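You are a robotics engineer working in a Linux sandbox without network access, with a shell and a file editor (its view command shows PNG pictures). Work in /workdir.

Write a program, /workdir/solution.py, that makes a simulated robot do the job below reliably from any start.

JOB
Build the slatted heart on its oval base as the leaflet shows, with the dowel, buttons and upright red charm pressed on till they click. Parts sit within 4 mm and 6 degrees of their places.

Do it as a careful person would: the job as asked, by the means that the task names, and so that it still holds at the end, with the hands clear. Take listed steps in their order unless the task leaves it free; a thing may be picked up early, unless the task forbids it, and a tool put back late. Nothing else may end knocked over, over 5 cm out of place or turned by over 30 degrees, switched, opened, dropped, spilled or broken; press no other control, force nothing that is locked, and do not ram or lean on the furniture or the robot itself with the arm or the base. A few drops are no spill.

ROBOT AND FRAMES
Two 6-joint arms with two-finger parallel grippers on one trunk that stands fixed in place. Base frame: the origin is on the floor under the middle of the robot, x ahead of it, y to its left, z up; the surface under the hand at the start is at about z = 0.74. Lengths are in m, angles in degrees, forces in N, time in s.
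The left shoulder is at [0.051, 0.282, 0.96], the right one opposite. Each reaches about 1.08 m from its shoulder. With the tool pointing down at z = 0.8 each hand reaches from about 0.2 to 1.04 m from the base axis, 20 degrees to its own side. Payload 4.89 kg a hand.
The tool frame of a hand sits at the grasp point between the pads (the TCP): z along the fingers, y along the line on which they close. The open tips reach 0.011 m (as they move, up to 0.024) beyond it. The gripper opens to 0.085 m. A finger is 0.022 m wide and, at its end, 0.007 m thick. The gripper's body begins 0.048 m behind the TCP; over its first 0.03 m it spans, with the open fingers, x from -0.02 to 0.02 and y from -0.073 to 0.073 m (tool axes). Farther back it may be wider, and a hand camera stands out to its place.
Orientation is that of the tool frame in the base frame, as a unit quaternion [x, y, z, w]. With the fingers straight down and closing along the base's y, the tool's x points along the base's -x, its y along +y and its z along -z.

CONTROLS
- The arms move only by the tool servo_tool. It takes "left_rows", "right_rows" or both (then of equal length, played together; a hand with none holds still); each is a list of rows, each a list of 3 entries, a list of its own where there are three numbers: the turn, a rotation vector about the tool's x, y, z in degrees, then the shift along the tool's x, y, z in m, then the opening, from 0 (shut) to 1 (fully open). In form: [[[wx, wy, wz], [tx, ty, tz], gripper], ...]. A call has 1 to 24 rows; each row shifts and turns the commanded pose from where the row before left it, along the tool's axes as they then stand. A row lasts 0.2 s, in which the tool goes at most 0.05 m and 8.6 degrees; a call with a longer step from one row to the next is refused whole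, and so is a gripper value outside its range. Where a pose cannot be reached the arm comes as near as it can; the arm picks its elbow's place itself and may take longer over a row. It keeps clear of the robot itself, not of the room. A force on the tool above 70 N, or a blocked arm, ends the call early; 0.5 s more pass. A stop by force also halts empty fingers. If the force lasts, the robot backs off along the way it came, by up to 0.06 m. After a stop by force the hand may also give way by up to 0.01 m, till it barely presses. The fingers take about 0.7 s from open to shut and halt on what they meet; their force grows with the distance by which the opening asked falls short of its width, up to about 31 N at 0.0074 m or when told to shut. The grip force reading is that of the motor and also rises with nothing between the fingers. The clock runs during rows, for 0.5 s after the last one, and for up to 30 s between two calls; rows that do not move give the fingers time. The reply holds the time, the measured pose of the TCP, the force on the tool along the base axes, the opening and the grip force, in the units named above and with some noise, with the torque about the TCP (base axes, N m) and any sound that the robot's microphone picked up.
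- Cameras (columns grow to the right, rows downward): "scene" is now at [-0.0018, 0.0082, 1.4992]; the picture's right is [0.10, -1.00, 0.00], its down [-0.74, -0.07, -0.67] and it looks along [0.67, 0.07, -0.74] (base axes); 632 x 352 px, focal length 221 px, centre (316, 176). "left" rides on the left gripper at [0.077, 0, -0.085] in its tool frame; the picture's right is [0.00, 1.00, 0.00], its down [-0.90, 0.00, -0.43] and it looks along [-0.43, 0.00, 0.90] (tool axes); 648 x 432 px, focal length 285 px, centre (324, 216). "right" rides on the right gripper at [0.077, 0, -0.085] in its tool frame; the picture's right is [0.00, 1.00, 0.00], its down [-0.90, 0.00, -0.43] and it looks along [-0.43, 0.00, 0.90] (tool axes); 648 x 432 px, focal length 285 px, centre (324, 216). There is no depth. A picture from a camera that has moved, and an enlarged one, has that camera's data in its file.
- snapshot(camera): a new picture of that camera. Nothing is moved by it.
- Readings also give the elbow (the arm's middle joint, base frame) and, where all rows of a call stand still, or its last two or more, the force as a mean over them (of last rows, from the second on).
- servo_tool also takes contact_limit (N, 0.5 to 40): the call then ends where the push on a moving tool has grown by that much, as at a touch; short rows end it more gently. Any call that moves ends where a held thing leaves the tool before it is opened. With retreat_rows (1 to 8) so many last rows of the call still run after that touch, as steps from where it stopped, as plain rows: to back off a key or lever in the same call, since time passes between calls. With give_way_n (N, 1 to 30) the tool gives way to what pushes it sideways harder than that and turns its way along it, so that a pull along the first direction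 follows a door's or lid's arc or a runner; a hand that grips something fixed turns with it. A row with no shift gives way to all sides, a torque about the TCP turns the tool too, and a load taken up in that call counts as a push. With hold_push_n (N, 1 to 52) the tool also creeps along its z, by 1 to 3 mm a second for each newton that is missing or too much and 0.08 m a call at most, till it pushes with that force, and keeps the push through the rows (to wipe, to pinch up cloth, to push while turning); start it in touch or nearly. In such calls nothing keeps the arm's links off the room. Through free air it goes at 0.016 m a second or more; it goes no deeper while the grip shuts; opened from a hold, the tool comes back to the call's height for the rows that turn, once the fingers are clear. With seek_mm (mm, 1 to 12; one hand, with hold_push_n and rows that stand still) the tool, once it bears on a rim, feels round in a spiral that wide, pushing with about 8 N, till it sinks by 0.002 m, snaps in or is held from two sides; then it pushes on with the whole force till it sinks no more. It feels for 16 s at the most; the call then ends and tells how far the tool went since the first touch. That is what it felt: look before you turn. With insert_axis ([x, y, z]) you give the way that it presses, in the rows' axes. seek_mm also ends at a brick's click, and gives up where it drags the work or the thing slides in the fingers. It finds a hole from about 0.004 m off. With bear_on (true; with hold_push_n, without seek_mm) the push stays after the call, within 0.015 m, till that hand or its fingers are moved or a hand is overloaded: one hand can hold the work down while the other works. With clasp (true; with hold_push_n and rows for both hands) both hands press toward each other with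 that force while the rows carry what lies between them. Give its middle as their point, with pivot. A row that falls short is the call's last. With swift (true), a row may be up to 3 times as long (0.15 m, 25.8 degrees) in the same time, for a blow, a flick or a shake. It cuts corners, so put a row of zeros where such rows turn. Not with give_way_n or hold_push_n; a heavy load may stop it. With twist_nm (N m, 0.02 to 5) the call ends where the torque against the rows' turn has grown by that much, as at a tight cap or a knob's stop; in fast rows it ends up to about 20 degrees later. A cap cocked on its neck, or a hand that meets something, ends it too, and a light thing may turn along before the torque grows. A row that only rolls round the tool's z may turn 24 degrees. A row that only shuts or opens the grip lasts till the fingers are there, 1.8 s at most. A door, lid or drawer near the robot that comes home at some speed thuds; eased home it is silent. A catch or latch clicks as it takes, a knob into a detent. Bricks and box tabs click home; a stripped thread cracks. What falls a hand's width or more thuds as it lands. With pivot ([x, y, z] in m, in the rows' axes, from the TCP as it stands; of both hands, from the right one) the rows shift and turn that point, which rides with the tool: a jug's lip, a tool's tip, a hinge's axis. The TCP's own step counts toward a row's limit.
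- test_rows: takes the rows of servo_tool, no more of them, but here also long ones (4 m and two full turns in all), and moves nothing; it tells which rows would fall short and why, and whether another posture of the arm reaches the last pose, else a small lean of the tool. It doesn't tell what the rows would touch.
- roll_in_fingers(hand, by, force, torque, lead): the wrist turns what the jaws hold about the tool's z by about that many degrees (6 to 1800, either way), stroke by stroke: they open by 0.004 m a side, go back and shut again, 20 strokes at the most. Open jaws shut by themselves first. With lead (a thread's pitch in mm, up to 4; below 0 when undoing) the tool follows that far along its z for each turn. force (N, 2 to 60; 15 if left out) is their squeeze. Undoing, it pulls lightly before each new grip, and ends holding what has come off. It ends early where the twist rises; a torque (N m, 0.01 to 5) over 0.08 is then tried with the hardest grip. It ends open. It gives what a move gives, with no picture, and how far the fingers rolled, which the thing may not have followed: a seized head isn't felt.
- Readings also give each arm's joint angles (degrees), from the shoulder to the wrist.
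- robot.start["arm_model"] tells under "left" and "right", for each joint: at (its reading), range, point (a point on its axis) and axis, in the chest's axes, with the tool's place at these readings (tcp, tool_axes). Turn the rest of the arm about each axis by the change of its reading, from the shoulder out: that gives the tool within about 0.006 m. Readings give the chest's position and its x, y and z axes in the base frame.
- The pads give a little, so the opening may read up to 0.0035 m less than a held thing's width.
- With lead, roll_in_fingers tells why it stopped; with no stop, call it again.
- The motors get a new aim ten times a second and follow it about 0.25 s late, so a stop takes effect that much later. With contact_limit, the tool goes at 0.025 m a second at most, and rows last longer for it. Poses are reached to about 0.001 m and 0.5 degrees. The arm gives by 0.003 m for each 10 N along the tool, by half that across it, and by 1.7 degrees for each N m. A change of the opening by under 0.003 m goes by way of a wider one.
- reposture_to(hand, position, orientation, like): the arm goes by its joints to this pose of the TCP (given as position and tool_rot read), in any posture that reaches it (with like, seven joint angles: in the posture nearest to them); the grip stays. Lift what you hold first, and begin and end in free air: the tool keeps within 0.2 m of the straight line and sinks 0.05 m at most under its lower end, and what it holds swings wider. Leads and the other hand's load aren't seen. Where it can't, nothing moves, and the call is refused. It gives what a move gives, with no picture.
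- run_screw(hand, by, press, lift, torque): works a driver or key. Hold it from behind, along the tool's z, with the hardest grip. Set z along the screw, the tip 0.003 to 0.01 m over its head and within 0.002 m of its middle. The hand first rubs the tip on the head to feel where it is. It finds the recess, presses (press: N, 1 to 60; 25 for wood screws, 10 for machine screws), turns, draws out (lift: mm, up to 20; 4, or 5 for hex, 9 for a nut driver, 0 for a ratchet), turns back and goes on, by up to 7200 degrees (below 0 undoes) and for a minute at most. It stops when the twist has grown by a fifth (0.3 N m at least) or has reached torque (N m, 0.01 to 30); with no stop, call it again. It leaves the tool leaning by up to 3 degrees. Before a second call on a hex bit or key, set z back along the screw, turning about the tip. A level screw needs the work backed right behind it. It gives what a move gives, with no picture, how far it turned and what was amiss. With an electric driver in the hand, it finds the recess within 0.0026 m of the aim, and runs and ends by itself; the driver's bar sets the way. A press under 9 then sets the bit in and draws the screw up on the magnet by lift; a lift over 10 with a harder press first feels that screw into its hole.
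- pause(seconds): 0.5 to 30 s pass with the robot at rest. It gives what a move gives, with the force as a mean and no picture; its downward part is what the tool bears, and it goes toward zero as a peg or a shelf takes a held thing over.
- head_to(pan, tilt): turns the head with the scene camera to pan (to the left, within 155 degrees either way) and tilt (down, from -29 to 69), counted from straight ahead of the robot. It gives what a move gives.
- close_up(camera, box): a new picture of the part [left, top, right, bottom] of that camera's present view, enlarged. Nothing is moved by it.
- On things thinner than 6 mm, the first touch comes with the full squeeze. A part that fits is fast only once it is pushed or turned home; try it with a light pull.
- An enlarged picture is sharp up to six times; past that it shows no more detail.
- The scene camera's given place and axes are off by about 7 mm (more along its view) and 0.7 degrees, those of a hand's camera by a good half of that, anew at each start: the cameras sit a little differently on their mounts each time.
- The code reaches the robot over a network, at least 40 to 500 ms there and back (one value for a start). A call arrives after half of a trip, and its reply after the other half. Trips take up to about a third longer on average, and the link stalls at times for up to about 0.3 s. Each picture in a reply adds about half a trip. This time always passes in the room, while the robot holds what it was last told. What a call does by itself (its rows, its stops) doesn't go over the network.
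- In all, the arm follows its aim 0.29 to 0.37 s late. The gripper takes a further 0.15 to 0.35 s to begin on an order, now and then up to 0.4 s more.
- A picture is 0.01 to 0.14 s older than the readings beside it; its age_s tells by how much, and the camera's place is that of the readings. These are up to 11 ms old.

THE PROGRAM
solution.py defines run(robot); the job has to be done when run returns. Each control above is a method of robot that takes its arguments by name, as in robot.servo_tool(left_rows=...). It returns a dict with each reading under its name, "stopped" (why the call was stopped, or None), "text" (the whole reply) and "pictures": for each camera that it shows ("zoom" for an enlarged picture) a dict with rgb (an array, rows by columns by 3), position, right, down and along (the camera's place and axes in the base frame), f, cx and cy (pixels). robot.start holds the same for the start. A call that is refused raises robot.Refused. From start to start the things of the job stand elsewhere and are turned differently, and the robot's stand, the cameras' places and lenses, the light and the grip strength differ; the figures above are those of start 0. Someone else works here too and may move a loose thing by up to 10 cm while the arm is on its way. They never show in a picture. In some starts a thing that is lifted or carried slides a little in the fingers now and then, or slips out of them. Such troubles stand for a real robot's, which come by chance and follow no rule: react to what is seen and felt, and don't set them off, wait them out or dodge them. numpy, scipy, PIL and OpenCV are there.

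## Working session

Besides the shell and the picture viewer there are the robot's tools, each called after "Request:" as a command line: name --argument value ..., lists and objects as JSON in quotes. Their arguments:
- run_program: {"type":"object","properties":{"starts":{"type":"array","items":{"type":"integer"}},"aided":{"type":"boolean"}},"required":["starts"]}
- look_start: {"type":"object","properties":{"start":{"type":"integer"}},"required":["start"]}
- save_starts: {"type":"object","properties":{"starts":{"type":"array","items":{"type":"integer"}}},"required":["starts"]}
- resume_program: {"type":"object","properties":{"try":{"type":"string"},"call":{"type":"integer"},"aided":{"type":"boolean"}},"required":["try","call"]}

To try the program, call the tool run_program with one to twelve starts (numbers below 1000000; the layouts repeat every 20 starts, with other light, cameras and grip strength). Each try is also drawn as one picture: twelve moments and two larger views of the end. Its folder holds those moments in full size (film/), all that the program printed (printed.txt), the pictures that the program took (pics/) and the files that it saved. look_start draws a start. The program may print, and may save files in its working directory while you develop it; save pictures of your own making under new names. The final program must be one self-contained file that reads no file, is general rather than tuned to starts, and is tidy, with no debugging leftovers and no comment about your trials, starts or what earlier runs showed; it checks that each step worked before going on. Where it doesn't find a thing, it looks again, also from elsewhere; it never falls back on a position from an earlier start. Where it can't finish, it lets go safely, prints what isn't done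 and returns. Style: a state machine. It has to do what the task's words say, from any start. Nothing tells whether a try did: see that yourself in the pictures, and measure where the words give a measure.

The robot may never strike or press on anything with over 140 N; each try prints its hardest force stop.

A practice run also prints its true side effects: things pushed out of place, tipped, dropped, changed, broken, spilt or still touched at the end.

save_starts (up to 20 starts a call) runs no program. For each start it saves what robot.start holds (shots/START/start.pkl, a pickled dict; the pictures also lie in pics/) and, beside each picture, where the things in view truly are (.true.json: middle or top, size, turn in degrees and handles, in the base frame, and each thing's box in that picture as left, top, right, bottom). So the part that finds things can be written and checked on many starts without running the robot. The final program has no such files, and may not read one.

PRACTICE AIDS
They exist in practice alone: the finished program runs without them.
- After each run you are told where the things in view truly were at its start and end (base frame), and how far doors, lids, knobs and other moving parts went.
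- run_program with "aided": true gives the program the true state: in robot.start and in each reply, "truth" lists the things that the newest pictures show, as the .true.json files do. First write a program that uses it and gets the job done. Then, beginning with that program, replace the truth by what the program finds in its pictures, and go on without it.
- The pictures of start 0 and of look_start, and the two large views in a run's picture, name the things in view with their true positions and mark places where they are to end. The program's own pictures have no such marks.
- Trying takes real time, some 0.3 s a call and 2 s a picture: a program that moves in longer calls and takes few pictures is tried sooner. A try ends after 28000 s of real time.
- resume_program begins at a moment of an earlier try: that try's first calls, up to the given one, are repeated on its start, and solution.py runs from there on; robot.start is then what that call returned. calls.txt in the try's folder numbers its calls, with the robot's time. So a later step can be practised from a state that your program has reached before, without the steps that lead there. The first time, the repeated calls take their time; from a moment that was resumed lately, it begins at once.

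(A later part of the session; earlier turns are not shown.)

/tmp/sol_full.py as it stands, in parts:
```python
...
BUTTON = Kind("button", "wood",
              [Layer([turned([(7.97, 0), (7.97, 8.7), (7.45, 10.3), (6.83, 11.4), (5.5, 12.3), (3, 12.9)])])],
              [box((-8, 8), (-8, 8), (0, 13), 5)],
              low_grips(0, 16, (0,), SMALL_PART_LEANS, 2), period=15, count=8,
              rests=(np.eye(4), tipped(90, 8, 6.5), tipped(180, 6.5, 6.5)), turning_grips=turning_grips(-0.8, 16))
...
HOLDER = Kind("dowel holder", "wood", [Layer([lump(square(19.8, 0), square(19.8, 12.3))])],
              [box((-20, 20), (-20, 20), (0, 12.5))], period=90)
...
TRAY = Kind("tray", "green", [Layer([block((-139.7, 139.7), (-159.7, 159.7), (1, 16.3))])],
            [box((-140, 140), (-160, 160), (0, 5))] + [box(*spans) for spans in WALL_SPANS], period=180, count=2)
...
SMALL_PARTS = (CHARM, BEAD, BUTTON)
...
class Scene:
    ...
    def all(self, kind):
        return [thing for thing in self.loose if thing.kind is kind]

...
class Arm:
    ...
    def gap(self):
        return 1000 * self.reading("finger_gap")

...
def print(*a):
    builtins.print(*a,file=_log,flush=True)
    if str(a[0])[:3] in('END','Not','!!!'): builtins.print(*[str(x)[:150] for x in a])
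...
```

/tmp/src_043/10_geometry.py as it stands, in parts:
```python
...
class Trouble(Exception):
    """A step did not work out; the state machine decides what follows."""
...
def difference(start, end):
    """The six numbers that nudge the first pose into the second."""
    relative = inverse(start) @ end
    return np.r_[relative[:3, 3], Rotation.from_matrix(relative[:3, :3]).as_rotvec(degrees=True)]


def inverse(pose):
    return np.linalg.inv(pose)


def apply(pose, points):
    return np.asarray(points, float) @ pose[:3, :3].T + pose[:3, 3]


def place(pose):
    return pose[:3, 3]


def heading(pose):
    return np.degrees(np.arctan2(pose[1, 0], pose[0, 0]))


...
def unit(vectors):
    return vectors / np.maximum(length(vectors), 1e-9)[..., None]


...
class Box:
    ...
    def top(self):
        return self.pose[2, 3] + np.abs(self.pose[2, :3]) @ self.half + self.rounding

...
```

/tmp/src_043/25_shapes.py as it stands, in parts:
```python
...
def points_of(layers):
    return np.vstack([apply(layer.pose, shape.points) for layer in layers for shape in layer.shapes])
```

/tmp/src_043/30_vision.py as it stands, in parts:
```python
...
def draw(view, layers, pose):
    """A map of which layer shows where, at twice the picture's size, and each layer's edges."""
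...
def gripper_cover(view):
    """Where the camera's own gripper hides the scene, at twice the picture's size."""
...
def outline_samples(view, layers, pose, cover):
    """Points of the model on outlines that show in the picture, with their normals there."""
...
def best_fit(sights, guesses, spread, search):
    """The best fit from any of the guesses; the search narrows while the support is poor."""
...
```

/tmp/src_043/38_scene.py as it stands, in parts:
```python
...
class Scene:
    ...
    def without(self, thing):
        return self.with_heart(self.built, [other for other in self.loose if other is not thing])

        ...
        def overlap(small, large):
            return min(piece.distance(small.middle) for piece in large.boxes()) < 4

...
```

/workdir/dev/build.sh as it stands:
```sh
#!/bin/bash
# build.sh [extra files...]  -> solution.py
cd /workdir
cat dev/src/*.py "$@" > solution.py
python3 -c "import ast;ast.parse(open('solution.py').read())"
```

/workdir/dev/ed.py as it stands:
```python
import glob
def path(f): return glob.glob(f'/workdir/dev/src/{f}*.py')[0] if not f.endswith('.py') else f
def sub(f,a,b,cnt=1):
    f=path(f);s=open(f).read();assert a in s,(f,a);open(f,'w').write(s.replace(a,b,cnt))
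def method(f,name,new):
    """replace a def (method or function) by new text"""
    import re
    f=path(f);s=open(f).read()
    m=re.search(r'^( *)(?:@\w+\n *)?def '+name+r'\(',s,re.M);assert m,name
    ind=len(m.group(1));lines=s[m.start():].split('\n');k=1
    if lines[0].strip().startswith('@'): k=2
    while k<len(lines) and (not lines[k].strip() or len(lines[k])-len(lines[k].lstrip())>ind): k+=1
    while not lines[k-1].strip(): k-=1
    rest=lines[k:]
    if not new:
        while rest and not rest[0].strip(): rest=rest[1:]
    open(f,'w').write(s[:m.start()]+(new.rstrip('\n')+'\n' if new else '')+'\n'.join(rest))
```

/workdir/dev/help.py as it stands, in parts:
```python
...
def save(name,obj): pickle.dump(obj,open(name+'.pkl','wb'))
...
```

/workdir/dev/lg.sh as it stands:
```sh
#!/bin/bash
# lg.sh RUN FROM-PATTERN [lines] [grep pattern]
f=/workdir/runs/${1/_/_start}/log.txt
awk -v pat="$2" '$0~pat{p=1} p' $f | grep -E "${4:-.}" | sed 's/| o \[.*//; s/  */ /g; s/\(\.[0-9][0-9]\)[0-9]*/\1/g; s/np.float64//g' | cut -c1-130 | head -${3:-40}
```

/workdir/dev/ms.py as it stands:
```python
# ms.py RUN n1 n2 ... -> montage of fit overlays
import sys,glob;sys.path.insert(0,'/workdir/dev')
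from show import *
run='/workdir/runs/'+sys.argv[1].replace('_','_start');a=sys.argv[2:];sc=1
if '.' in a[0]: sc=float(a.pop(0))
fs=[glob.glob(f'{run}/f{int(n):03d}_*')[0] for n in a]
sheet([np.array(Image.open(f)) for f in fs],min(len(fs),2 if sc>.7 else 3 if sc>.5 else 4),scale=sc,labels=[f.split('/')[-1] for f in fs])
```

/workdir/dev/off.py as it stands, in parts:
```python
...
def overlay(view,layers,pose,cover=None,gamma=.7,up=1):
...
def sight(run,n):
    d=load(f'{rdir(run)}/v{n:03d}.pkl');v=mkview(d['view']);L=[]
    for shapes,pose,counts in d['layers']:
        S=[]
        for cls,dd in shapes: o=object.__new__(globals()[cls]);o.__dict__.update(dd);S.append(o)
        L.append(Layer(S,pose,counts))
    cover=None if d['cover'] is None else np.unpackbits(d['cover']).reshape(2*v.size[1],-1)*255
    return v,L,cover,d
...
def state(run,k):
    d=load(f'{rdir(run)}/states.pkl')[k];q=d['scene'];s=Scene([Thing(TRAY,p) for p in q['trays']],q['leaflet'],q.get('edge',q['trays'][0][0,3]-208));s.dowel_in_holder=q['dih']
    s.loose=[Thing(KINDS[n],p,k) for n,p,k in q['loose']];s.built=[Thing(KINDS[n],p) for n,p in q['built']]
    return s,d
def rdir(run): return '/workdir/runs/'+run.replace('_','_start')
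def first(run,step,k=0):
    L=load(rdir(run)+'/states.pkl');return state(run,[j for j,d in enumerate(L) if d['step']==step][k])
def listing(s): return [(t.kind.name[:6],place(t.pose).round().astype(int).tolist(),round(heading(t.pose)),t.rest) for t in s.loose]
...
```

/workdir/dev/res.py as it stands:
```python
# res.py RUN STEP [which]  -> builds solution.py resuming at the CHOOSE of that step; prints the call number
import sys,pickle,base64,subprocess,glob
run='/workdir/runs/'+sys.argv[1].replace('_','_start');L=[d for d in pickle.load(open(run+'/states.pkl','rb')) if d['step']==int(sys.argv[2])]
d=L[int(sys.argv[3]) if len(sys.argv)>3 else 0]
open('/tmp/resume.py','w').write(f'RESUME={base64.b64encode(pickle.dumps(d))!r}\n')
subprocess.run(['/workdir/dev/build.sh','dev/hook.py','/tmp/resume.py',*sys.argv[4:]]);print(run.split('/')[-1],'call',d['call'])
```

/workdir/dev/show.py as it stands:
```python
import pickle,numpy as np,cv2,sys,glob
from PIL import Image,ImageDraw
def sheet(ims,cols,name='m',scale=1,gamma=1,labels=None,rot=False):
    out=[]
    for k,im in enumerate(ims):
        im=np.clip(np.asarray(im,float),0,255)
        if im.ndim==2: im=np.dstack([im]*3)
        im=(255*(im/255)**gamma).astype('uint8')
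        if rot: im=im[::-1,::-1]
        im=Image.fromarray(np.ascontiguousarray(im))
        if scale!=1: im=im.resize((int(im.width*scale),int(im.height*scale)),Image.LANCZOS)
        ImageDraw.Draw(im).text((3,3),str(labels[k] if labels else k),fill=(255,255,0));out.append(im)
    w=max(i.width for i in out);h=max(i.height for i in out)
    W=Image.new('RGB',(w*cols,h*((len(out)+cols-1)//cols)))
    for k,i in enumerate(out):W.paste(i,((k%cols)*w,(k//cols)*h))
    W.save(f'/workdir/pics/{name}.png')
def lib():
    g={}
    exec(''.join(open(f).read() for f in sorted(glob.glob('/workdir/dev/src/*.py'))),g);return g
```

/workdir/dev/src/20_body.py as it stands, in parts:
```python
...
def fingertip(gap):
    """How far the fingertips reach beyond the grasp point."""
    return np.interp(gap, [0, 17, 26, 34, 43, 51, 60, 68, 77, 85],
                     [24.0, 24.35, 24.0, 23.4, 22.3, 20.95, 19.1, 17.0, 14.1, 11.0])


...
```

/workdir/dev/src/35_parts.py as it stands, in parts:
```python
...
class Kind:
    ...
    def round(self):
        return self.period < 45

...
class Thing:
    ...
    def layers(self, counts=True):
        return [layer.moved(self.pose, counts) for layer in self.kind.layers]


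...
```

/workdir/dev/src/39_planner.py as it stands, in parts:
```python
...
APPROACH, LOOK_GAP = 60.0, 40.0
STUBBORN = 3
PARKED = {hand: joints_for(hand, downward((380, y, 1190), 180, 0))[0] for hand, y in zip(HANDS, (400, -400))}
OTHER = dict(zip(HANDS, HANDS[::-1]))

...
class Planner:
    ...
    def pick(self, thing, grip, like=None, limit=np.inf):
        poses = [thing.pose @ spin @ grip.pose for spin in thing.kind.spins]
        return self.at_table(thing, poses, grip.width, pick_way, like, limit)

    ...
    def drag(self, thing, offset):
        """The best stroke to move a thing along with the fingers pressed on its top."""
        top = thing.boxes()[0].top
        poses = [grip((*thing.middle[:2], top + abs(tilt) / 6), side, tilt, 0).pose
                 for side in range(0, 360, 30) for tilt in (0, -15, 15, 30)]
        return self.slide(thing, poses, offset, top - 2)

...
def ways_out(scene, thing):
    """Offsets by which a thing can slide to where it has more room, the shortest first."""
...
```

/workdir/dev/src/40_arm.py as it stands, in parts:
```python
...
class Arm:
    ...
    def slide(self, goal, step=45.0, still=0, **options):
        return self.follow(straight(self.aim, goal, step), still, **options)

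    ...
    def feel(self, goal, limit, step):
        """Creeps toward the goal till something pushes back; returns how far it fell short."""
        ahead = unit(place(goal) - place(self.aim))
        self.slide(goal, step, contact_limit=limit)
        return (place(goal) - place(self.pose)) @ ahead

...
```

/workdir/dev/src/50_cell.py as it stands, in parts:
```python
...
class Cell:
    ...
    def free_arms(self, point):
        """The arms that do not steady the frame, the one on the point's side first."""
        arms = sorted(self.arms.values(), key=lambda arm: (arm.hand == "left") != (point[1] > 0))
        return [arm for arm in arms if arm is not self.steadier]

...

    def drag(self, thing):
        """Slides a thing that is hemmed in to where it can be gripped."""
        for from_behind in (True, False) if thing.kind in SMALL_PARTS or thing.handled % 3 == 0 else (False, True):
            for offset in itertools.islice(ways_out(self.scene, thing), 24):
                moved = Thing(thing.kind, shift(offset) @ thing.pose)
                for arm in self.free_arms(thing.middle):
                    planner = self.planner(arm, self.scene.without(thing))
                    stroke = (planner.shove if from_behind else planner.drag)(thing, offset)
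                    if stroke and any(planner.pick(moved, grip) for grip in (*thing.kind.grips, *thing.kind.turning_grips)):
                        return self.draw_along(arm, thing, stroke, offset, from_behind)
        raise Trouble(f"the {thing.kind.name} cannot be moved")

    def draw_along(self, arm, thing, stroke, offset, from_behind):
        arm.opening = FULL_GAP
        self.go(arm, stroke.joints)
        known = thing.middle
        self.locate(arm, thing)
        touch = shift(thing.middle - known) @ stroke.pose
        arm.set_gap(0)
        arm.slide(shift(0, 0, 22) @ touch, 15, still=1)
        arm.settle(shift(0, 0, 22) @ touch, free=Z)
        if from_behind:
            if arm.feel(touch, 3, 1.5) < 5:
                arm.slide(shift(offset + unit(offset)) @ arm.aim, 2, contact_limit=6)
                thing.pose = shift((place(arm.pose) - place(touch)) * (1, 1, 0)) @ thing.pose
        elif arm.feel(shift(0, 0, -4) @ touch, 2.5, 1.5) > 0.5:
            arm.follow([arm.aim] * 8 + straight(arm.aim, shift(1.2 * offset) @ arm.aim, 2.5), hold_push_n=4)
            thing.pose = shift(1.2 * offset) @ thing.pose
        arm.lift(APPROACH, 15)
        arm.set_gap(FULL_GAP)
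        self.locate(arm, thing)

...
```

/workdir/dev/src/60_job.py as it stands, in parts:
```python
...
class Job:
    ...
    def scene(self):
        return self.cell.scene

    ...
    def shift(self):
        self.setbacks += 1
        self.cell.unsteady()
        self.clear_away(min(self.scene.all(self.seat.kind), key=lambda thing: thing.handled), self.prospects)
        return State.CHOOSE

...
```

```bash
cd /workdir; cat > /tmp/e2.py <<'E'
exec(open('/workdir/dev/ed.py').read())
method('39','shove','''    def shove(self, thing, offset, overlap, leans):
        """The best stroke to push a thing with the fingers' narrow side, which reaches past the
        point of contact by the overlap. Leaning over the thing, they get into a narrow gap."""
        ahead, points = unit(offset), points_of(thing.layers())
        across, level = np.cross(Z, ahead), self.scene.level(BUTTON, thing.middle)
        poses = []
        for lean in np.radians(leans):
            flank, down = np.cos(lean) * ahead - np.sin(lean) * Z, -np.sin(lean) * ahead - np.cos(lean) * Z
            edge = points[np.argmin(points @ (flank - 0.02 * Z))] + overlap * down - ahead
            edge += across * ((thing.middle - edge) @ across) + max(level + 2 - edge[2], 0) * Z
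            for way, aside in itertools.product((1, -1), (0, -3, 3)):
                poses.append(shift(edge + aside * across - 11 * flank - fingertip(0) * down))
                poses[-1][:3, :3] = np.c_[way * flank, way * np.cross(down, flank), down]
        return self.slide(thing, poses, offset, level + 1)
''')
sub('39','STUBBORN = 3\n','STUBBORN = 3\nSHOVES = [(5, (0, 25, 45)), (3, (25, 45)), (1.8, (45,)), (1.2, (45, 60))]\n')
method('50','drag','''    def drag(self, thing):
        """Slides a thing that is hemmed in to where it can be gripped: by a shove, or pressed on its top."""
        offsets = list(itertools.islice(ways_out(self.scene, thing), 24))
        shove_first = thing.kind in SMALL_PARTS or thing.handled % 3 == 0
        for shove in [*SHOVES, None] if shove_first else [None, *SHOVES]:
            for offset, arm in itertools.product(offsets, self.free_arms(thing.middle)):
                planner = self.planner(arm, self.scene.without(thing))
                stroke = planner.shove(thing, offset, *shove) if shove else planner.drag(thing, offset)
                moved = Thing(thing.kind, shift(offset) @ thing.pose)
                if stroke and any(planner.pick(moved, grip) for grip in (*thing.kind.grips, *thing.kind.turning_grips)):
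                    return self.draw_along(arm, thing, stroke, offset, bool(shove))
        raise Trouble(f"the {thing.kind.name} cannot be moved")
''')
sub('50','if arm.feel(touch, 3, 1.5) < 5:','if arm.feel(shift(0, 0, -0.5) @ touch, 3, 1.5) < 5:')
E
python /tmp/e2.py; python dev/res.py 043_2 15 0; for r in 043_1 043_10; do grep -n '== shift' runs/${r/_/_start}/log.txt | head -2; done
```

```text
043_start2 call 671
356:== shift step 16 #734 t1433.9 cpu148
360:== shift step 16 #737 t1441.2 cpu162
269:== shift step 16 #561 t965.3 cpu101
281:== shift step 16 #581 t1012.7 cpu114
```

Request:
resume_program --try "043_start2" --call 671

```text
start 2: the program ran to its end; ended at 1537 s after 165 calls; force stops 0; side effects: none; picture: runs/049_start2/film.png
truly, at the start (base frame, m): oval base middle [0.35, 0.04, 0.749], turned -114.0 degrees; large bead middle [0.529, -0.273, 0.757], turned -139.0 degrees; large bead middle [0.245, -0.251, 0.752], turned -105.0 degrees; large bead middle [0.441, -0.198, 0.757], turned -83.0 degrees; batten frame middle [0.568, 0.017, 0.756], turned 1.0 degrees; white slat middle [0.513, 0.317, 0.756], turned -93.0 degrees; blue slat middle [0.378, 0.322, 0.756], turned -93.0 degrees; purple slat middle [0.438, 0.32, 0.76], turned -93.0 degrees; black slat middle [0.308, 0.326, 0.756], turned -93.0 degrees; square dowel middle [0.55, -0.39, 0.844], turned -90.0 degrees; wooden button middle [0.55, -0.421, 0.752], turned 138.0 degrees; wooden button middle [0.64, -0.383, 0.747], turned -10.0 degrees; wooden button middle [0.539, -0.111, 0.747], turned -94.0 degrees; red heart charm middle [0.546, -0.213, 0.751], turned 33.0 degrees; slat tray middle [0.413, 0.321, 0.748], turned -93.0 degrees; heart leaflet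 middle [0.778, 0.053, 0.873], turned -102.0 degrees
truly, at the end (base frame, m): oval base middle [0.544, 0.057, 0.749], turned -92.0 degrees; large bead middle [0.543, 0.056, 0.8], turned -136.0 degrees; large bead middle [0.543, 0.056, 0.823], turned -166.0 degrees; large bead middle [0.544, 0.056, 0.777], turned -87.0 degrees; batten frame middle [0.536, 0.057, 0.953], turned -92.0 degrees; white slat middle [0.533, 0.057, 0.873], turned -92.0 degrees; blue slat middle [0.531, 0.057, 0.926], turned -92.0 degrees; purple slat middle [0.527, 0.058, 0.965], turned -92.0 degrees; black slat middle [0.53, 0.058, 1.016], turned -92.0 degrees; square dowel middle [0.543, 0.057, 0.844], turned 178.0 degrees; wooden button middle [0.548, -0.426, 0.752], turned 137.0 degrees; wooden button middle [0.523, 0.084, 0.892], turned 94.0 degrees; wooden button middle [0.519, 0.031, 1.009], turned 87.0 degrees; wooden button middle [0.521, 0.03, 0.926], turned -93.0 degrees; wooden button middle [0.521, 0.085, 1.009], turned -91.0 degrees; red heart charm middle [0.547, -0.218, 0.751], turned 32.0 degrees
Not done: button, charm.
END step 16 calls 836 t 1536.9
```

```bash
cd /workdir; dev/lg.sh 049_2 '== choose' 90; ls runs/049_start2/ | grep jpg | head -30 | tr '\n' ' '
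```

```text
== choose step 15 #671 t1154.8 cpu1
== fetch step 15 #671 t1154.8 cpu8
 fit1 #675 locate s1.00 d [-0.98 -0.14 0. -0. 0. -0. ] at [ 503.4 -149.1 740. ]
hole 1.04
 #679 t1177.0 r n7 p [ 504.2 -143.5 766.2] F [-0.1, -0.3, 0.7] g 0.02 
 gap 6.0 -> 0.01
== mount step 15 #682 t1181.3 cpu10
 fit2 #688 measure_hold s0.94 d [-0.09 0.02 -0.02 0. 0.21 -0. ] at [468.6 85.8 896.4]
 fit3 #689 measure_host s0.90 d [ 0.26 -0.74 0.33 0.34 -0.15 -0.08] at [545.8 56.5 952.4]
 fit4 #690 measure_host s0.65 d [ 0.33 -0.24 0. 0. 0. 0. ] at [545.8 56.2 952.1]
 #694 t1206.8 r n13 p [491.1 84.6 895.6] F [-0.6, 0.8, 0.2] g 0.01 STOP row 13 
 #695 t1212.9 r n3 p [502.9 85.6 897.3] F [-1.4, -0.1, 0.0] g 0.01 snap STOP row 3 ( it sank and bears again, or is held from two 
== check step 15 #698 t1216.7 cpu11
 fit5 #699 misfit s0.95 d [-0.25 1.34 -4.56 0.12 -0.13 -0. ] at [528.1 83.5 892.6]
misfit [1.4 0.2]
== choose step 16 #699 t1216.7 cpu11
== shift step 16 #699 t1216.7 cpu16
 fit6 #709 locate s0.96 d [ 0.02 0.29 -0. -0. -0. -0. ] at [ 549.1 -425.4 745. ]
hole 1.04
 gap 0.0 -> 0.0
 #716 t1264.8 r n18 p [ 549.1 -425.6 782.2] F [0.3, -0.9, -0.1] g 0.0 STOP row 17 
 #717 t1270.3 r n24 p [ 509.5 -425.2 773.7] F [2.4, 0.9, 5.5] g 0.0 
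 #718 t1271.3 r n1 p [ 506.3 -426.7 778.9] F [-0.9, 0.2, -0.5] g 0.0 
 fit7 #721 locate s0.20 d [12.66 2.09 0. 0. 0. 0. ] at [ 519.8 -423.3 745. ]
 fit8 #725 examine s0.20 d [-2.48 0.36 5.59 -1.22 0.24 -5.78] at [ 495.5 -431.7 750.3]
 fit9 #725 examine s0.33 d [-0.02 -0.6 0.05 -2.26 -0. -0.58] at [ 502.7 -433.6 744.7]
 fit10 #725 examine s0.17 d [-0.63 -0.1 -0.98 -0.35 0.06 -2.2 ] at [ 499.8 -431.8 744.9]
Could not lay a part so that it can be gripped for mounting: the button is not where it was.
== recover step 16 #725 t1279.8 cpu27
== choose step 16 #727 t1285.3 cpu27
== shift step 16 #727 t1285.3 cpu33
 fit11 #729 locate s0.97 d [-0.02 0.23 -0. -0. -0. -0. ] at [ 549.1 -425.4 745. ]
hole 1.04
 gap 0.0 -> 0.0
 #736 t1312.2 r n18 p [ 549.1 -425.7 782.1] F [0.6, -0.3, 0.5] g 0.0 STOP row 18 
 #737 t1317.8 r n24 p [ 510.3 -425.3 774. ] F [2.3, 0.8, 4.6] g 0.0 
 #738 t1318.7 r n1 p [ 505.9 -425.4 778.9] F [-0.3, -0.9, 0.3] g 0.0 
 fit12 #741 locate s0.16 d [14.01 2.22 0. -0. 0. 0. ] at [ 521.1 -423.1 745. ]
 fit13 #745 examine s0.19 d [-2.18 -0. 0.31 -0.85 0.21 -3.47] at [ 501.3 -432. 745. ]
 fit14 #745 examine s0.35 d [ 0.94 -0.48 -1.95 -1.51 0. -0.46] at [ 501.5 -428.2 742. ]
 fit15 #745 examine s0.17 d [ 0.88 -0.27 -4.75 -0.19 -0. 4.3 ] at [ 503.9 -432. 739.8]
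Could not lay a part so that it can be gripped for mounting: the button is not where it was.
== recover step 16 #745 t1326.4 cpu42
== choose step 16 #747 t1331.5 cpu42
== shift step 16 #747 t1331.5 cpu46
 fit16 #749 locate s1.00 d [-0.3 0.51 -0. -0. -0. -0. ] at [ 549. -425.4 745. ]
hole 1.02
 gap 0.0 -> 0.00
 #756 t1355.1 r n18 p [ 548.9 -424.7 782.1] F [-0.1, 0.4, 0.9] g 0.00 STOP row 17 
 #757 t1360.7 r n24 p [ 510. -424.6 773.9] F [3.1, 0.8, 5.6] g 0.00 
 #758 t1361.6 r n1 p [ 505.9 -424.9 778.7] F [0.4, -0.6, 0.2] g 0.00 
 fit17 #761 locate s0.14 d [12.79 2.24 0. -0. 0. -0. ] at [ 519.8 -423.1 745. ]
 fit18 #765 examine s0.20 d [ 2.23 -0.51 -9.12 -0.73 0.04 -2.01] at [ 506. -432.8 735.2]
 fit19 #765 examine s0.34 d [ 1.68 -0.86 -5. -1.86 0.01 -0.96] at [ 503.7 -433.8 738.3]
 fit20 #765 examine s0.18 d [-0.43 -0.39 -2.97 -0.83 0.05 1.57] at [ 504.4 -432.1 741.2]
Could not lay a part so that it can be gripped for mounting: the button is not where it was.
== recover step 16 #765 t1369.5 cpu54
== choose step 16 #767 t1374.5 cpu54
== shift step 16 #767 t1374.5 cpu58
 fit21 #769 locate s0.99 d [-0.22 0.39 -0. -0. -0. -0. ] at [ 548.8 -425.5 745. ]
hole 1.04
 gap 0.0 -> 0.0
 #772 t1393.2 r n18 p [ 548.4 -425.6 782.2] F [0.4, 0.6, 0.6] g 0.0 STOP row 17 
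 #773 t1398.7 r n24 p [ 509.3 -426. 774. ] F [3.5, 0.3, 4.8] g 0.0 
 #774 t1399.7 r n1 p [ 505.6 -425.2 778.9] F [-0.5, -0.3, -0.3] g 0.0 
 fit22 #777 locate s0.17 d [12.81 2.35 0. -0. 0. -0. ] at [ 519.6 -423.1 745. ]
 fit23 #781 examine s0.18 d [-6.17 0.61 9.86 -0.36 0.05 -0. ] at [ 498.3 -431.4 755.1]
 fit24 #781 examine s0.33 d [ 6.72 -6.61 -14.88 -2.19 0.01 -0.29] at [ 505.9 -434.5 728.7]
 fit25 #781 examine s0.18 d [-0.17 -0.28 -2.76 -0.64 0.14 -1.6 ] at [ 502.8 -432.1 742. ]
Could not lay a part so that it can be gripped for mounting: the button is not where it was.
== recover step 16 #781 t1407.2 cpu65
== choose step 16 #783 t1411.8 cpu66
== shift step 16 #783 t1411.8 cpu71
 fit26 #785 locate s0.98 d [ 0.17 0.25 -0. -0. -0. -0. ] at [ 548.9 -425.6 745. ]
hole 1.03
 gap 0.0 -> 0.00
 #790 t1434.9 r n18 p [ 550.4 -425.8 782.2] F [-0.8, -0.1, 0.3] g 0.00 STOP row 18 
 #791 t1440.5 r n24 p [ 511.4 -426.5 774.2] F [3.0, 1.4, 4.6] g 0.00 
 #792 t1441.4 r n1 p [ 507.2 -425.4 778.8] F [0.3, -0.5, 1.3] g 0.00 
 fit27 #795 locate s0.17 d [12.7 2.35 0. 0. -0. -0. ] at [ 519.6 -423.2 745. ]
 fit28 #799 examine s0.16 d [-5.16 0.4 10.92 -0.59 0.11 0.63] at [ 498.2 -431.3 756.7]
 fit29 #799 examine s0.34 d [-0.88 -0.01 1.75 -0.5 -0.01 -0.22] at [ 498.9 -432.6 750.2]
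 fit30 #799 examine s0.17 d [-9.86 0.72 13.93 -0.75 0.02 -6.57] at [ 493.2 -430.8 759. ]
Could not lay a part so that it can be gripped for mounting: the button is not where it was.
== recover step 16 #799 t1448.9 cpu79
== choose step 16 #801 t1453.9 cpu79
== shift step 16 #801 t1453.9 cpu83
 fit31 #803 locate s0.96 d [-0.38 0.16 -0. -0. -0. -0. ] at [ 548.4 -425.7 745. ]
hole 1.04
 gap 0.0 -> 0.0
f001_locate.jpg f002_measure_hold.jpg f003_measure_host.jpg f004_measure_host.jpg f005_misfit.jpg f006_locate.jpg f007_locate.jpg f008_examine.jpg f009_examine.jpg f010_examine.jpg f011_locate.jpg f012_locate.jpg f013_examine.jpg f014_examine.jpg f015_examine.jpg f016_locate.jpg f017_locate.jpg f018_examine.jpg f019_examine.jpg f020_examine.jpg f021_locate.jpg f022_locate.jpg f023_examine.jpg f024_examine.jpg f025_examine.jpg f026_locate.jpg f027_locate.jpg f028_examine.jpg f029_examine.jpg f030_examine.jpg 
```

```bash
cd /workdir; python dev/ms.py 049_2 1 6 7 5; cat > /tmp/t3.py <<'E'
exec(open('/workdir/dev/off.py').read())
s,d=first('049_2',16);print(listing(s));t=s.all(BUTTON)[0];print(apply(inverse(s.trays[0].pose),t.middle),place(s.trays[0].pose),heading(s.trays[0].pose),apply(inverse(s.trays[0].pose),place(s.all(HOLDER)[0].pose)))
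print([o.round() for o in itertools.islice(ways_out(s,t),24)])
E
python /tmp/t3.py
```

```text
[('charm', [547, -213, 745], 36, 0), ('button', [549, -426, 745], 0, 0), ('dowel ', [548, -396, 745], 0, 0)]
[129.82 114.71  11.5 ] [ 434.53 -295.76  740.  ] -90.05382716933114 [ 99.89 114.04   5.  ]
[array([-20.,   0.,   0.]), array([20., -0.,  0.]), array([-35.,   0.,   0.]), array([35., -0.,  0.]), array([-55.,   0.,   0.]), array([-80.,   0.,   0.])]
```

View /workdir/pics/m.png

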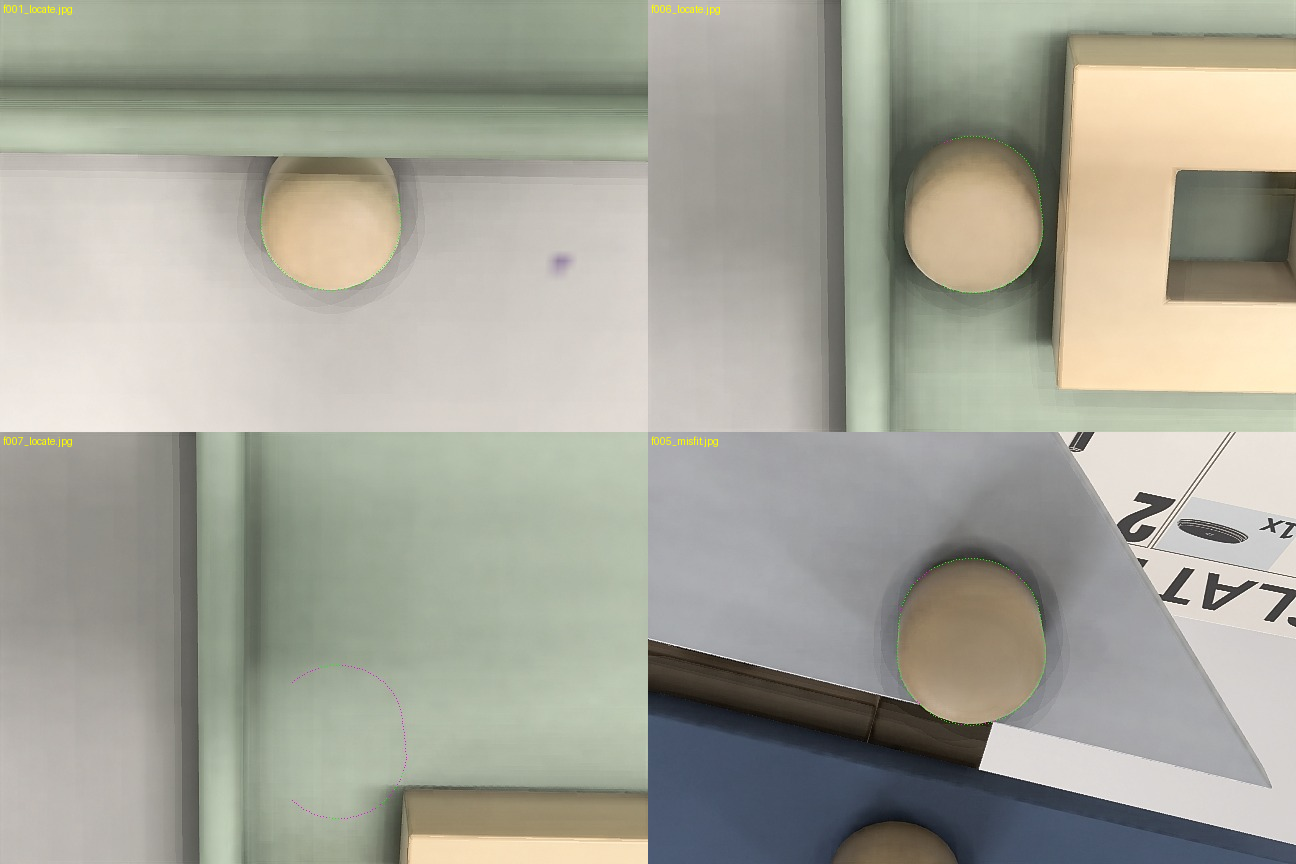

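```bash
cd /workdir; sed -n '/^def outline_samples/,$p' dev/src/30_vision.py; cat > /tmp/t4.py <<'E'
exec(open('/workdir/dev/off.py').read())
ims=[]
for run in ('049_2','043_1','043_4','043_10','043_3','043_7','043_15','043_17'):
    s,d=state(run,0)
    for f in sorted(glob.glob(rdir(run)+'/f*_locate.jpg')):
        n=int(f.split('/')[-1][1:4])
        try: v,L,cover,dd=sight(run,n)
        except Exception: continue
        if v.f<700: continue
        for tray in s.trays:
            cov=draw(v,L,dd['pose'])[0];cov=((cv2.dilate(cov,np.ones((11,11)))>0)*255).astype('uint8')|gripper_cover(v)
            try: P,N=outline_samples(v,TRAY.layers,tray.pose,cov)
            except Exception as e: print('err',e);continue
            if len(P)<20: continue
            r=best_fit([(v,TRAY.layers,cov)],[tray.pose],(4,4,.01,.01,.01,.3),8)
            print(run,n,len(P),round(r.support,2),difference(tray.pose,r.pose)[[0,1,5]],place(dd['pose']).round())
            if len(ims)<12 and n%2: ims.append(cv2.resize(overlay(v,TRAY.layers,r.pose,cov),None,fx=.66,fy=.66,interpolation=cv2.INTER_AREA))
while len(ims)%3: ims.append(ims[0]*0)
Image.fromarray(np.vstack([np.hstack(ims[k:k+3]) for k in range(0,len(ims),3)])).save('pics/m.png')
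E
python /tmp/t4.py
```

```text
def outline_samples(view, layers, pose, cover):
    """Points of the model on outlines that show in the picture, with their normals there."""
    canvas, edges = draw(view, layers, pose)
    if cover is not None:
        canvas = np.maximum(canvas, cover)
    points, normals = [np.zeros((0, 3))], [np.zeros((0, 2))]
    for number, (layer, ends) in enumerate(zip(layers, edges), 1):
        ends = ends[(view.depth(apply(pose, ends)) > 30).all(1)]
        if not layer.counts or not len(ends):
            continue
        along = np.diff(view.project(apply(pose, ends)), axis=1)[:, 0]
        marks = np.r_[0, np.cumsum(length(along))]
        steps = np.arange(1.5, marks[-1], 3.0)
        edge = np.searchsorted(marks, steps) - 1
        share = (steps - marks[edge]) / (marks[edge + 1] - marks[edge])
        point = ends[edge, 0] + share[:, None] * (ends[edge, 1] - ends[edge, 0])
        normal = unit(along[edge])[:, ::-1] * (1, -1)
        pixel = view.project(apply(pose, point))
        inside = ((pixel > 3) & (pixel < view.size - 4)).all(1)
        point, normal, pixel = point[inside], normal[inside], pixel[inside]
        near, far = (canvas[tuple((2 * pixel + 1 + side * normal).astype(int).T[::-1])] for side in (-2, 2))
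        shows = (np.maximum(near, far) == number) & (near != far)
        if isinstance(layer.shapes[0], Wire):
            shows = np.maximum(near, far) < number
        points.append(point[shows])
        normals.append((normal * np.where(far > near, -1, 1)[:, None])[shows])
    return np.vstack(points), np.vstack(normals)


def best_offset(view, pixels, normals, radius):
    """The shift in the picture that lays the outline best on edges; hue counts more than shade."""
    step = max(1.0, radius / 14)
    blurred = cv2.GaussianBlur(3 * view.rgb - 2.2 * view.rgb.mean(2, keepdims=True), (0, 0), step)
    thin = max(1, len(pixels) // 200)
    ticks = np.arange(-radius, radius + 0.1, step)
    offsets = np.array(list(itertools.product(ticks, ticks)))
    spots = pixels[::thin, None] + offsets
    across = step * normals[::thin, None]
    contrast = length(pick_out(blurred, spots + across) - pick_out(blurred, spots - across))
    worth = np.sqrt(np.minimum(contrast, 60)).mean(0)
    return offsets[np.argmax(worth * (1 - 0.1 * (length(offsets) / radius) ** 2))]


def nearest_edges(image, pixels, normals, radius):
    """How far along each normal the likeliest edge lies, and its contrast."""
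    ticks = np.arange(-np.ceil(radius) - 2, np.ceil(radius) + 3)
    spots = pixels[:, None] + ticks[:, None] * normals[:, None]
    sideways = 1.5 * normals[:, None, ::-1] * (1, -1)
    profile = sum(pick_out(image, spots + k * sideways) for k in (-1, 0, 1)) / 3
    slope = length(profile[:, 2:] - profile[:, :-2])
    before, peak, after = slope[:, :-2], slope[:, 1:-1], slope[:, 2:]
    worth = np.sqrt(peak) * ((peak >= before) & (peak > after)) * np.exp(-0.7 * (ticks[2:-2] / radius) ** 2)
    best = np.arange(len(pixels)), worth.argmax(1)
    fine = (after - before)[best] / np.maximum(2 * (2 * peak - before - after)[best], 1e-6)
    found = worth[best] > 0
    return ticks[2:-2][best[1]] + np.where(found, fine, 0), peak[best] * found


@dataclass
class Fit:
    pose: np.ndarray
    support: float
    doubt: np.ndarray


def fit(sights, guess, spread, search=0.0, reach=1.5):
    """Moves a model till its outlines lie on the edges in some pictures.

    Each sight is (view, layers, cover). The spread says how far the pose may be from the
    guess, along and about the model's own axes. The result's support is the share of the
    outline that lies on edges, its doubt the remaining uncertainty along the same axes.
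    """
    images = [cv2.GaussianBlur(view.rgb, (0, 0), 0.9) for view, _, _ in sights]
    stiffness = np.diag(1 / np.maximum(np.asarray(spread, float), 1e-3) ** 2)
    pose, result = guess, Fit(guess, 0.0, np.asarray(spread, float))
    rounds = [None] * (search > 0) + [reach, reach, reach / 2, reach / 2, 0.45, 0.3, 0.3]
    for radius in rounds:
        rows, misses, contrasts, limits = [], [], [], []
        for (view, layers, cover), image in zip(sights, images):
            points, normals = outline_samples(view, layers, pose, cover)
            if len(points) < 12:
                continue
            world = apply(pose, points)
            pixels, scale = view.project(world), view.f / view.depth(world)
            limit = max(2.0, (radius or search) * np.median(scale))
            if radius is None:
                miss = normals @ best_offset(view, pixels, normals, limit)
                contrast, limit = np.full(len(miss), 20.0), 1000.0
            else:
                miss, contrast = nearest_edges(image, pixels, normals, limit)
            outward = np.c_[normals, -(normals * (pixels - view.centre)).sum(1) / view.f] * scale[:, None]
            outward = outward @ view.camera[:3, :3].T @ pose[:3, :3]
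            rows.append(np.c_[outward, np.radians(np.cross(points, outward))])
            misses.append(miss)
            contrasts.append(contrast)
            limits.append(np.full(len(miss), limit))
        if not rows:
            return Fit(guess, 0.0, result.doubt)
        rows = np.vstack(rows)
        miss, contrast, limit = map(np.concatenate, (misses, contrasts, limits))
        step = np.zeros(6)
        for tolerance in (1.0, 0.6, 0.4, 0.3):
            weight = np.clip((contrast - 2) / 12, 0, 1) / (1 + ((miss - rows @ step) / (tolerance * limit)) ** 2) ** 2
            weight *= 0.5 / np.minimum(limit / 2, 4)
            normal_matrix = rows.T @ (rows * weight[:, None]) + stiffness
            step = np.linalg.solve(normal_matrix, rows.T @ (weight * miss) - stiffness @ difference(guess, pose))
        pose = pose @ nudge(step)
        on_edge = (contrast > 4) & (np.abs(miss - rows @ step) < 0.6 * limit)
        result = Fit(pose, float(on_edge.mean()), np.sqrt(np.diag(np.linalg.inv(normal_matrix))))
    return result


def better(plain, unusual):
    """Of two fits, the unusual one only if it is clearly the better."""
    return unusual if unusual.support > plain.support + 0.1 else plain


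def best_fit(sights, guesses, spread, search):
    """The best fit from any of the guesses; the search narrows while the support is poor."""
    fits = [fit(sights, guess, spread, search) for guess in guesses]
    for radius in (search / 3, 0.0):
        best = max(fits, key=lambda found: found.support)
        if best.support > 0.8 or not search:
            break
        fits += [fit(sights, guess, spread, radius) for guess in (best.pose, guesses[0])]
    return max(fits, key=lambda found: found.support)


def shows_hole(view, point):
    """Whether a level face is much darker at this point than round it."""
    middle, ring = (pick_out(view.rgb, view.project(point + at_height(circle(radius), 0))).mean() for radius in (1.3, 5))
    return middle < 0.72 * ring


049_2 1 168 1.0 [ 3.35 -0.   -0.71] [ 503. -149.  740.]
049_2 6 373 1.0 [ 2.99  0.   -0.74] [ 549. -425.  745.]
049_2 7 261 1.0 [ 3.03  0.   -0.74] [ 520. -423.  745.]
049_2 11 358 1.0 [ 2.99  0.   -0.74] [ 549. -425.  745.]
049_2 12 257 1.0 [ 3.12  0.   -0.73] [ 521. -423.  745.]
049_2 16 360 1.0 [ 3.04  0.   -0.75] [ 549. -425.  745.]
049_2 17 259 1.0 [ 3.01  0.   -0.75] [ 520. -423.  745.]
049_2 21 359 1.0 [ 3.08  0.   -0.75] [ 549. -425.  745.]
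049_2 22 262 1.0 [ 3.08  0.   -0.73] [ 520. -423.  745.]
049_2 26 354 1.0 [ 3.1   0.   -0.75] [ 549. -426.  745.]
049_2 27 259 1.0 [ 3.04  0.   -0.75] [ 520. -423.  745.]
049_2 31 366 1.0 [ 3.19  0.   -0.79] [ 548. -426.  745.]
049_2 32 264 1.0 [ 3.05  0.   -0.76] [ 522. -424.  745.]
049_2 36 358 1.0 [ 3.18  0.   -0.79] [ 549. -426.  745.]
049_2 37 254 1.0 [ 3.01  0.   -0.8 ] [ 520. -423.  745.]
043_1 1 166 0.97 [-2.61  0.   -0.13] [ 550. -389.  745.]
043_1 6 215 0.86 [ 3.96 -3.68 -0.05] [ 572. -172.  745.]
043_1 7 84 0.87 [ 0.   -3.54  0.16] [ 567. -186.  745.]
043_1 11 217 0.9 [ 3.96 -3.75 -0.02] [ 572. -171.  746.]
043_1 12 81 0.83 [ 4.87 -3.54  0.13] [ 565. -185.  746.]
043_1 16 214 0.94 [ 4.74  0.31 -0.  ] [ 571. -171.  745.]
043_1 17 89 0.88 [ 4.28 -3.55 -0.02] [ 565. -182.  745.]
043_1 33 156 1.0 [ 0.01 -1.11  0.07] [ 569. -332.  745.]
043_1 94 132 0.85 [ 1.27  0.   -0.09] [ 432. -467.  740.]
043_1 111 51 1.0 [-0.69 -0.    0.05] [ 502. -396.  745.]
043_4 1 169 0.95 [ 0.   -0.48  0.03] [ 900. -340.  745.]
043_4 9 171 0.98 [-1.87 -0.   -0.12] [ 702. -431.  740.]
043_4 15 132 0.91 [ 5.89  0.   -0.32] [911. -80. 740.]
043_4 27 71 1.0 [-0.38  0.   -0.05] [653.  13. 740.]
043_4 59 214 0.86 [-0.   -3.28  0.15] [ 603. -244.  740.]
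043_4 76 191 1.0 [ 1.22  0.   -0.06] [ 854. -397.  740.]
043_4 91 214 0.88 [ 4.13 -0.    0.29] [ 763. -120.  745.]
043_4 97 282 0.93 [-0.72  8.02 -0.05] [ 644. -360.  745.]
043_4 102 193 0.98 [-1.24  1.52 -0.13] [ 649. -354.  753.]
043_4 103 257 0.85 [-0.51  2.54 -0.08] [ 642. -369.  745.]
043_4 107 258 0.94 [-0.34  1.18 -0.1 ] [ 642. -369.  745.]
043_4 111 256 0.91 [-0.55 -1.98 -0.05] [ 642. -369.  745.]
043_4 115 256 0.91 [-0.54 -2.27 -0.05] [ 642. -369.  745.]
043_4 119 256 0.87 [-0.37  2.01 -0.07] [ 642. -369.  745.]
043_10 1 169 0.96 [-2.06 -0.    0.11] [ 550. -290.  745.]
043_10 6 67 1.0 [-0.26 -0.    0.07] [529. 156. 740.]
043_10 7 127 0.82 [-0.   -4.84 -0.02] [ 550. -206.  745.]
043_10 23 111 0.98 [-0.2   0.48  0.12] [552. 165. 740.]
043_10 79 134 0.86 [ 3.6  -0.    0.13] [496. -79. 745.]
043_10 84 214 1.0 [-1.28  0.    0.14] [ 416. -316.  745.]
043_10 90 225 0.94 [-0.6   0.36  0.09] [ 289. -312.  745.]
043_10 91 81 1.0 [-0.55  0.58 -0.  ] [ 305. -311.  745.]
043_10 95 227 0.95 [-0.8   0.15  0.12] [ 289. -312.  745.]
043_10 96 84 1.0 [-0.79  0.49 -0.01] [ 304. -311.  745.]
043_10 100 226 0.95 [-0.86  0.16  0.09] [ 288. -312.  746.]
043_10 101 226 0.94 [-0.8   0.25  0.07] [ 288. -312.  746.]
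043_10 102 227 0.93 [-0.92  0.11  0.08] [ 288. -311.  746.]
043_10 103 228 0.93 [-1.08  0.15  0.08] [ 288. -311.  746.]
043_10 104 229 0.94 [-0.97  0.14  0.08] [ 288. -311.  746.]
043_10 105 90 1.0 [-0.81  0.29 -0.01] [ 305. -306.  746.]
043_10 109 228 0.93 [-0.73  0.08  0.08] [ 288. -311.  746.]
043_10 110 90 1.0 [-0.83  0.66 -0.01] [ 305. -306.  746.]
043_10 114 228 0.94 [-0.84  0.14  0.08] [ 288. -311.  746.]
043_10 115 83 1.0 [-0.71  0.45 -0.03] [ 304. -310.  746.]
043_10 119 230 0.93 [-1.06  0.    0.07] [ 288. -310.  746.]
043_10 120 81 1.0 [-1.08  0.45 -0.01] [ 304. -310.  746.]
043_10 124 226 0.95 [-0.95 -0.09  0.07] [ 288. -310.  745.]
043_10 125 75 1.0 [-0.83  0.47 -0.03] [ 304. -310.  745.]
043_10 129 229 0.95 [-1.05 -0.05  0.07] [ 288. -310.  745.]
043_10 130 71 1.0 [-0.95  0.23 -0.02] [ 303. -310.  745.]
043_10 135 131 0.98 [-0.    0.16  0.06] [ 288. -309.  744.]
043_10 136 229 0.94 [-1.11 -0.24  0.05] [ 288. -310.  744.]
043_10 137 71 1.0 [-0.86  0.28 -0.02] [ 303. -308.  744.]
043_10 141 230 0.96 [-0.86 -0.21  0.04] [ 287. -309.  746.]
043_10 142 229 0.93 [-0.86 -0.08  0.05] [ 287. -309.  746.]
043_3 1 171 0.95 [ 0.   -0.47  0.1 ] [ 900. -340.  745.]
043_3 14 130 1.0 [-0.   -4.11  0.12] [ 594. -315.  740.]
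043_3 24 42 0.98 [-0.54 -0.    0.08] [646.  20. 740.]
043_3 75 35 1.0 [-0.12 -0.    0.07] [ 778. -357.  745.]
043_7 1 167 0.95 [-0.03 -2.19 -0.11] [ 799. -340.  745.]
043_7 13 22 0.0 [0. 0. 0.] [588. -44. 740.]
043_7 23 96 0.95 [-1.42 -0.    0.04] [ 822. -401.  740.]
043_7 28 68 1.0 [ 0.96 -0.   -0.12] [594.  91. 740.]
043_7 57 80 1.0 [-0.   -0.22  0.13] [ 496. -139.  740.]
043_7 95 214 1.0 [0.38 0.   0.1 ] [ 718. -400.  740.]
043_15 1 167 0.87 [-3.09  0.   -0.4 ] [ 550. -339.  745.]
043_15 15 127 1.0 [-1.74 -0.    0.16] [ 390. -349.  745.]
043_15 21 368 0.72 [-1.97 -0.   -0.03] [ 398. -420.  740.]
043_15 25 153 1.0 [-1.54 -0.   -0.02] [ 398. -422.  740.]
043_15 80 214 0.83 [-0.33 -0.    0.04] [417. -80. 740.]
043_15 87 141 0.94 [-0.   -4.13  0.27] [ 253. -262.  740.]
043_15 102 184 0.92 [ 0.   -0.47  0.12] [ 608. -142.  740.]
043_17 1 169 0.96 [-1.06  0.02  0.18] [ 600. -489.  745.]
043_17 6 383 0.75 [-1.68 -3.46  0.25] [ 572. -227.  740.]
043_17 10 512 0.83 [-2.14 -4.2   0.28] [ 571. -226.  741.]
043_17 21 185 0.83 [5.7  1.48 0.08] [ 378. -299.  745.]
043_17 27 335 1.0 [2.19 0.   0.09] [ 368. -219.  740.]
043_17 33 55 1.0 [0.13 0.   0.07] [ 557. -131.  740.]
043_17 33 134 0.99 [ 0.63 -0.99 -0.  ] [ 557. -131.  740.]
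043_17 84 156 1.0 [-0.35 -0.    0.02] [ 420. -220.  740.]
043_17 101 102 0.82 [ 0.81  1.58 -0.05] [ 317. -537.  740.]
043_17 106 157 0.92 [ 0.   -3.44  0.06] [ 298. -308.  740.]
```

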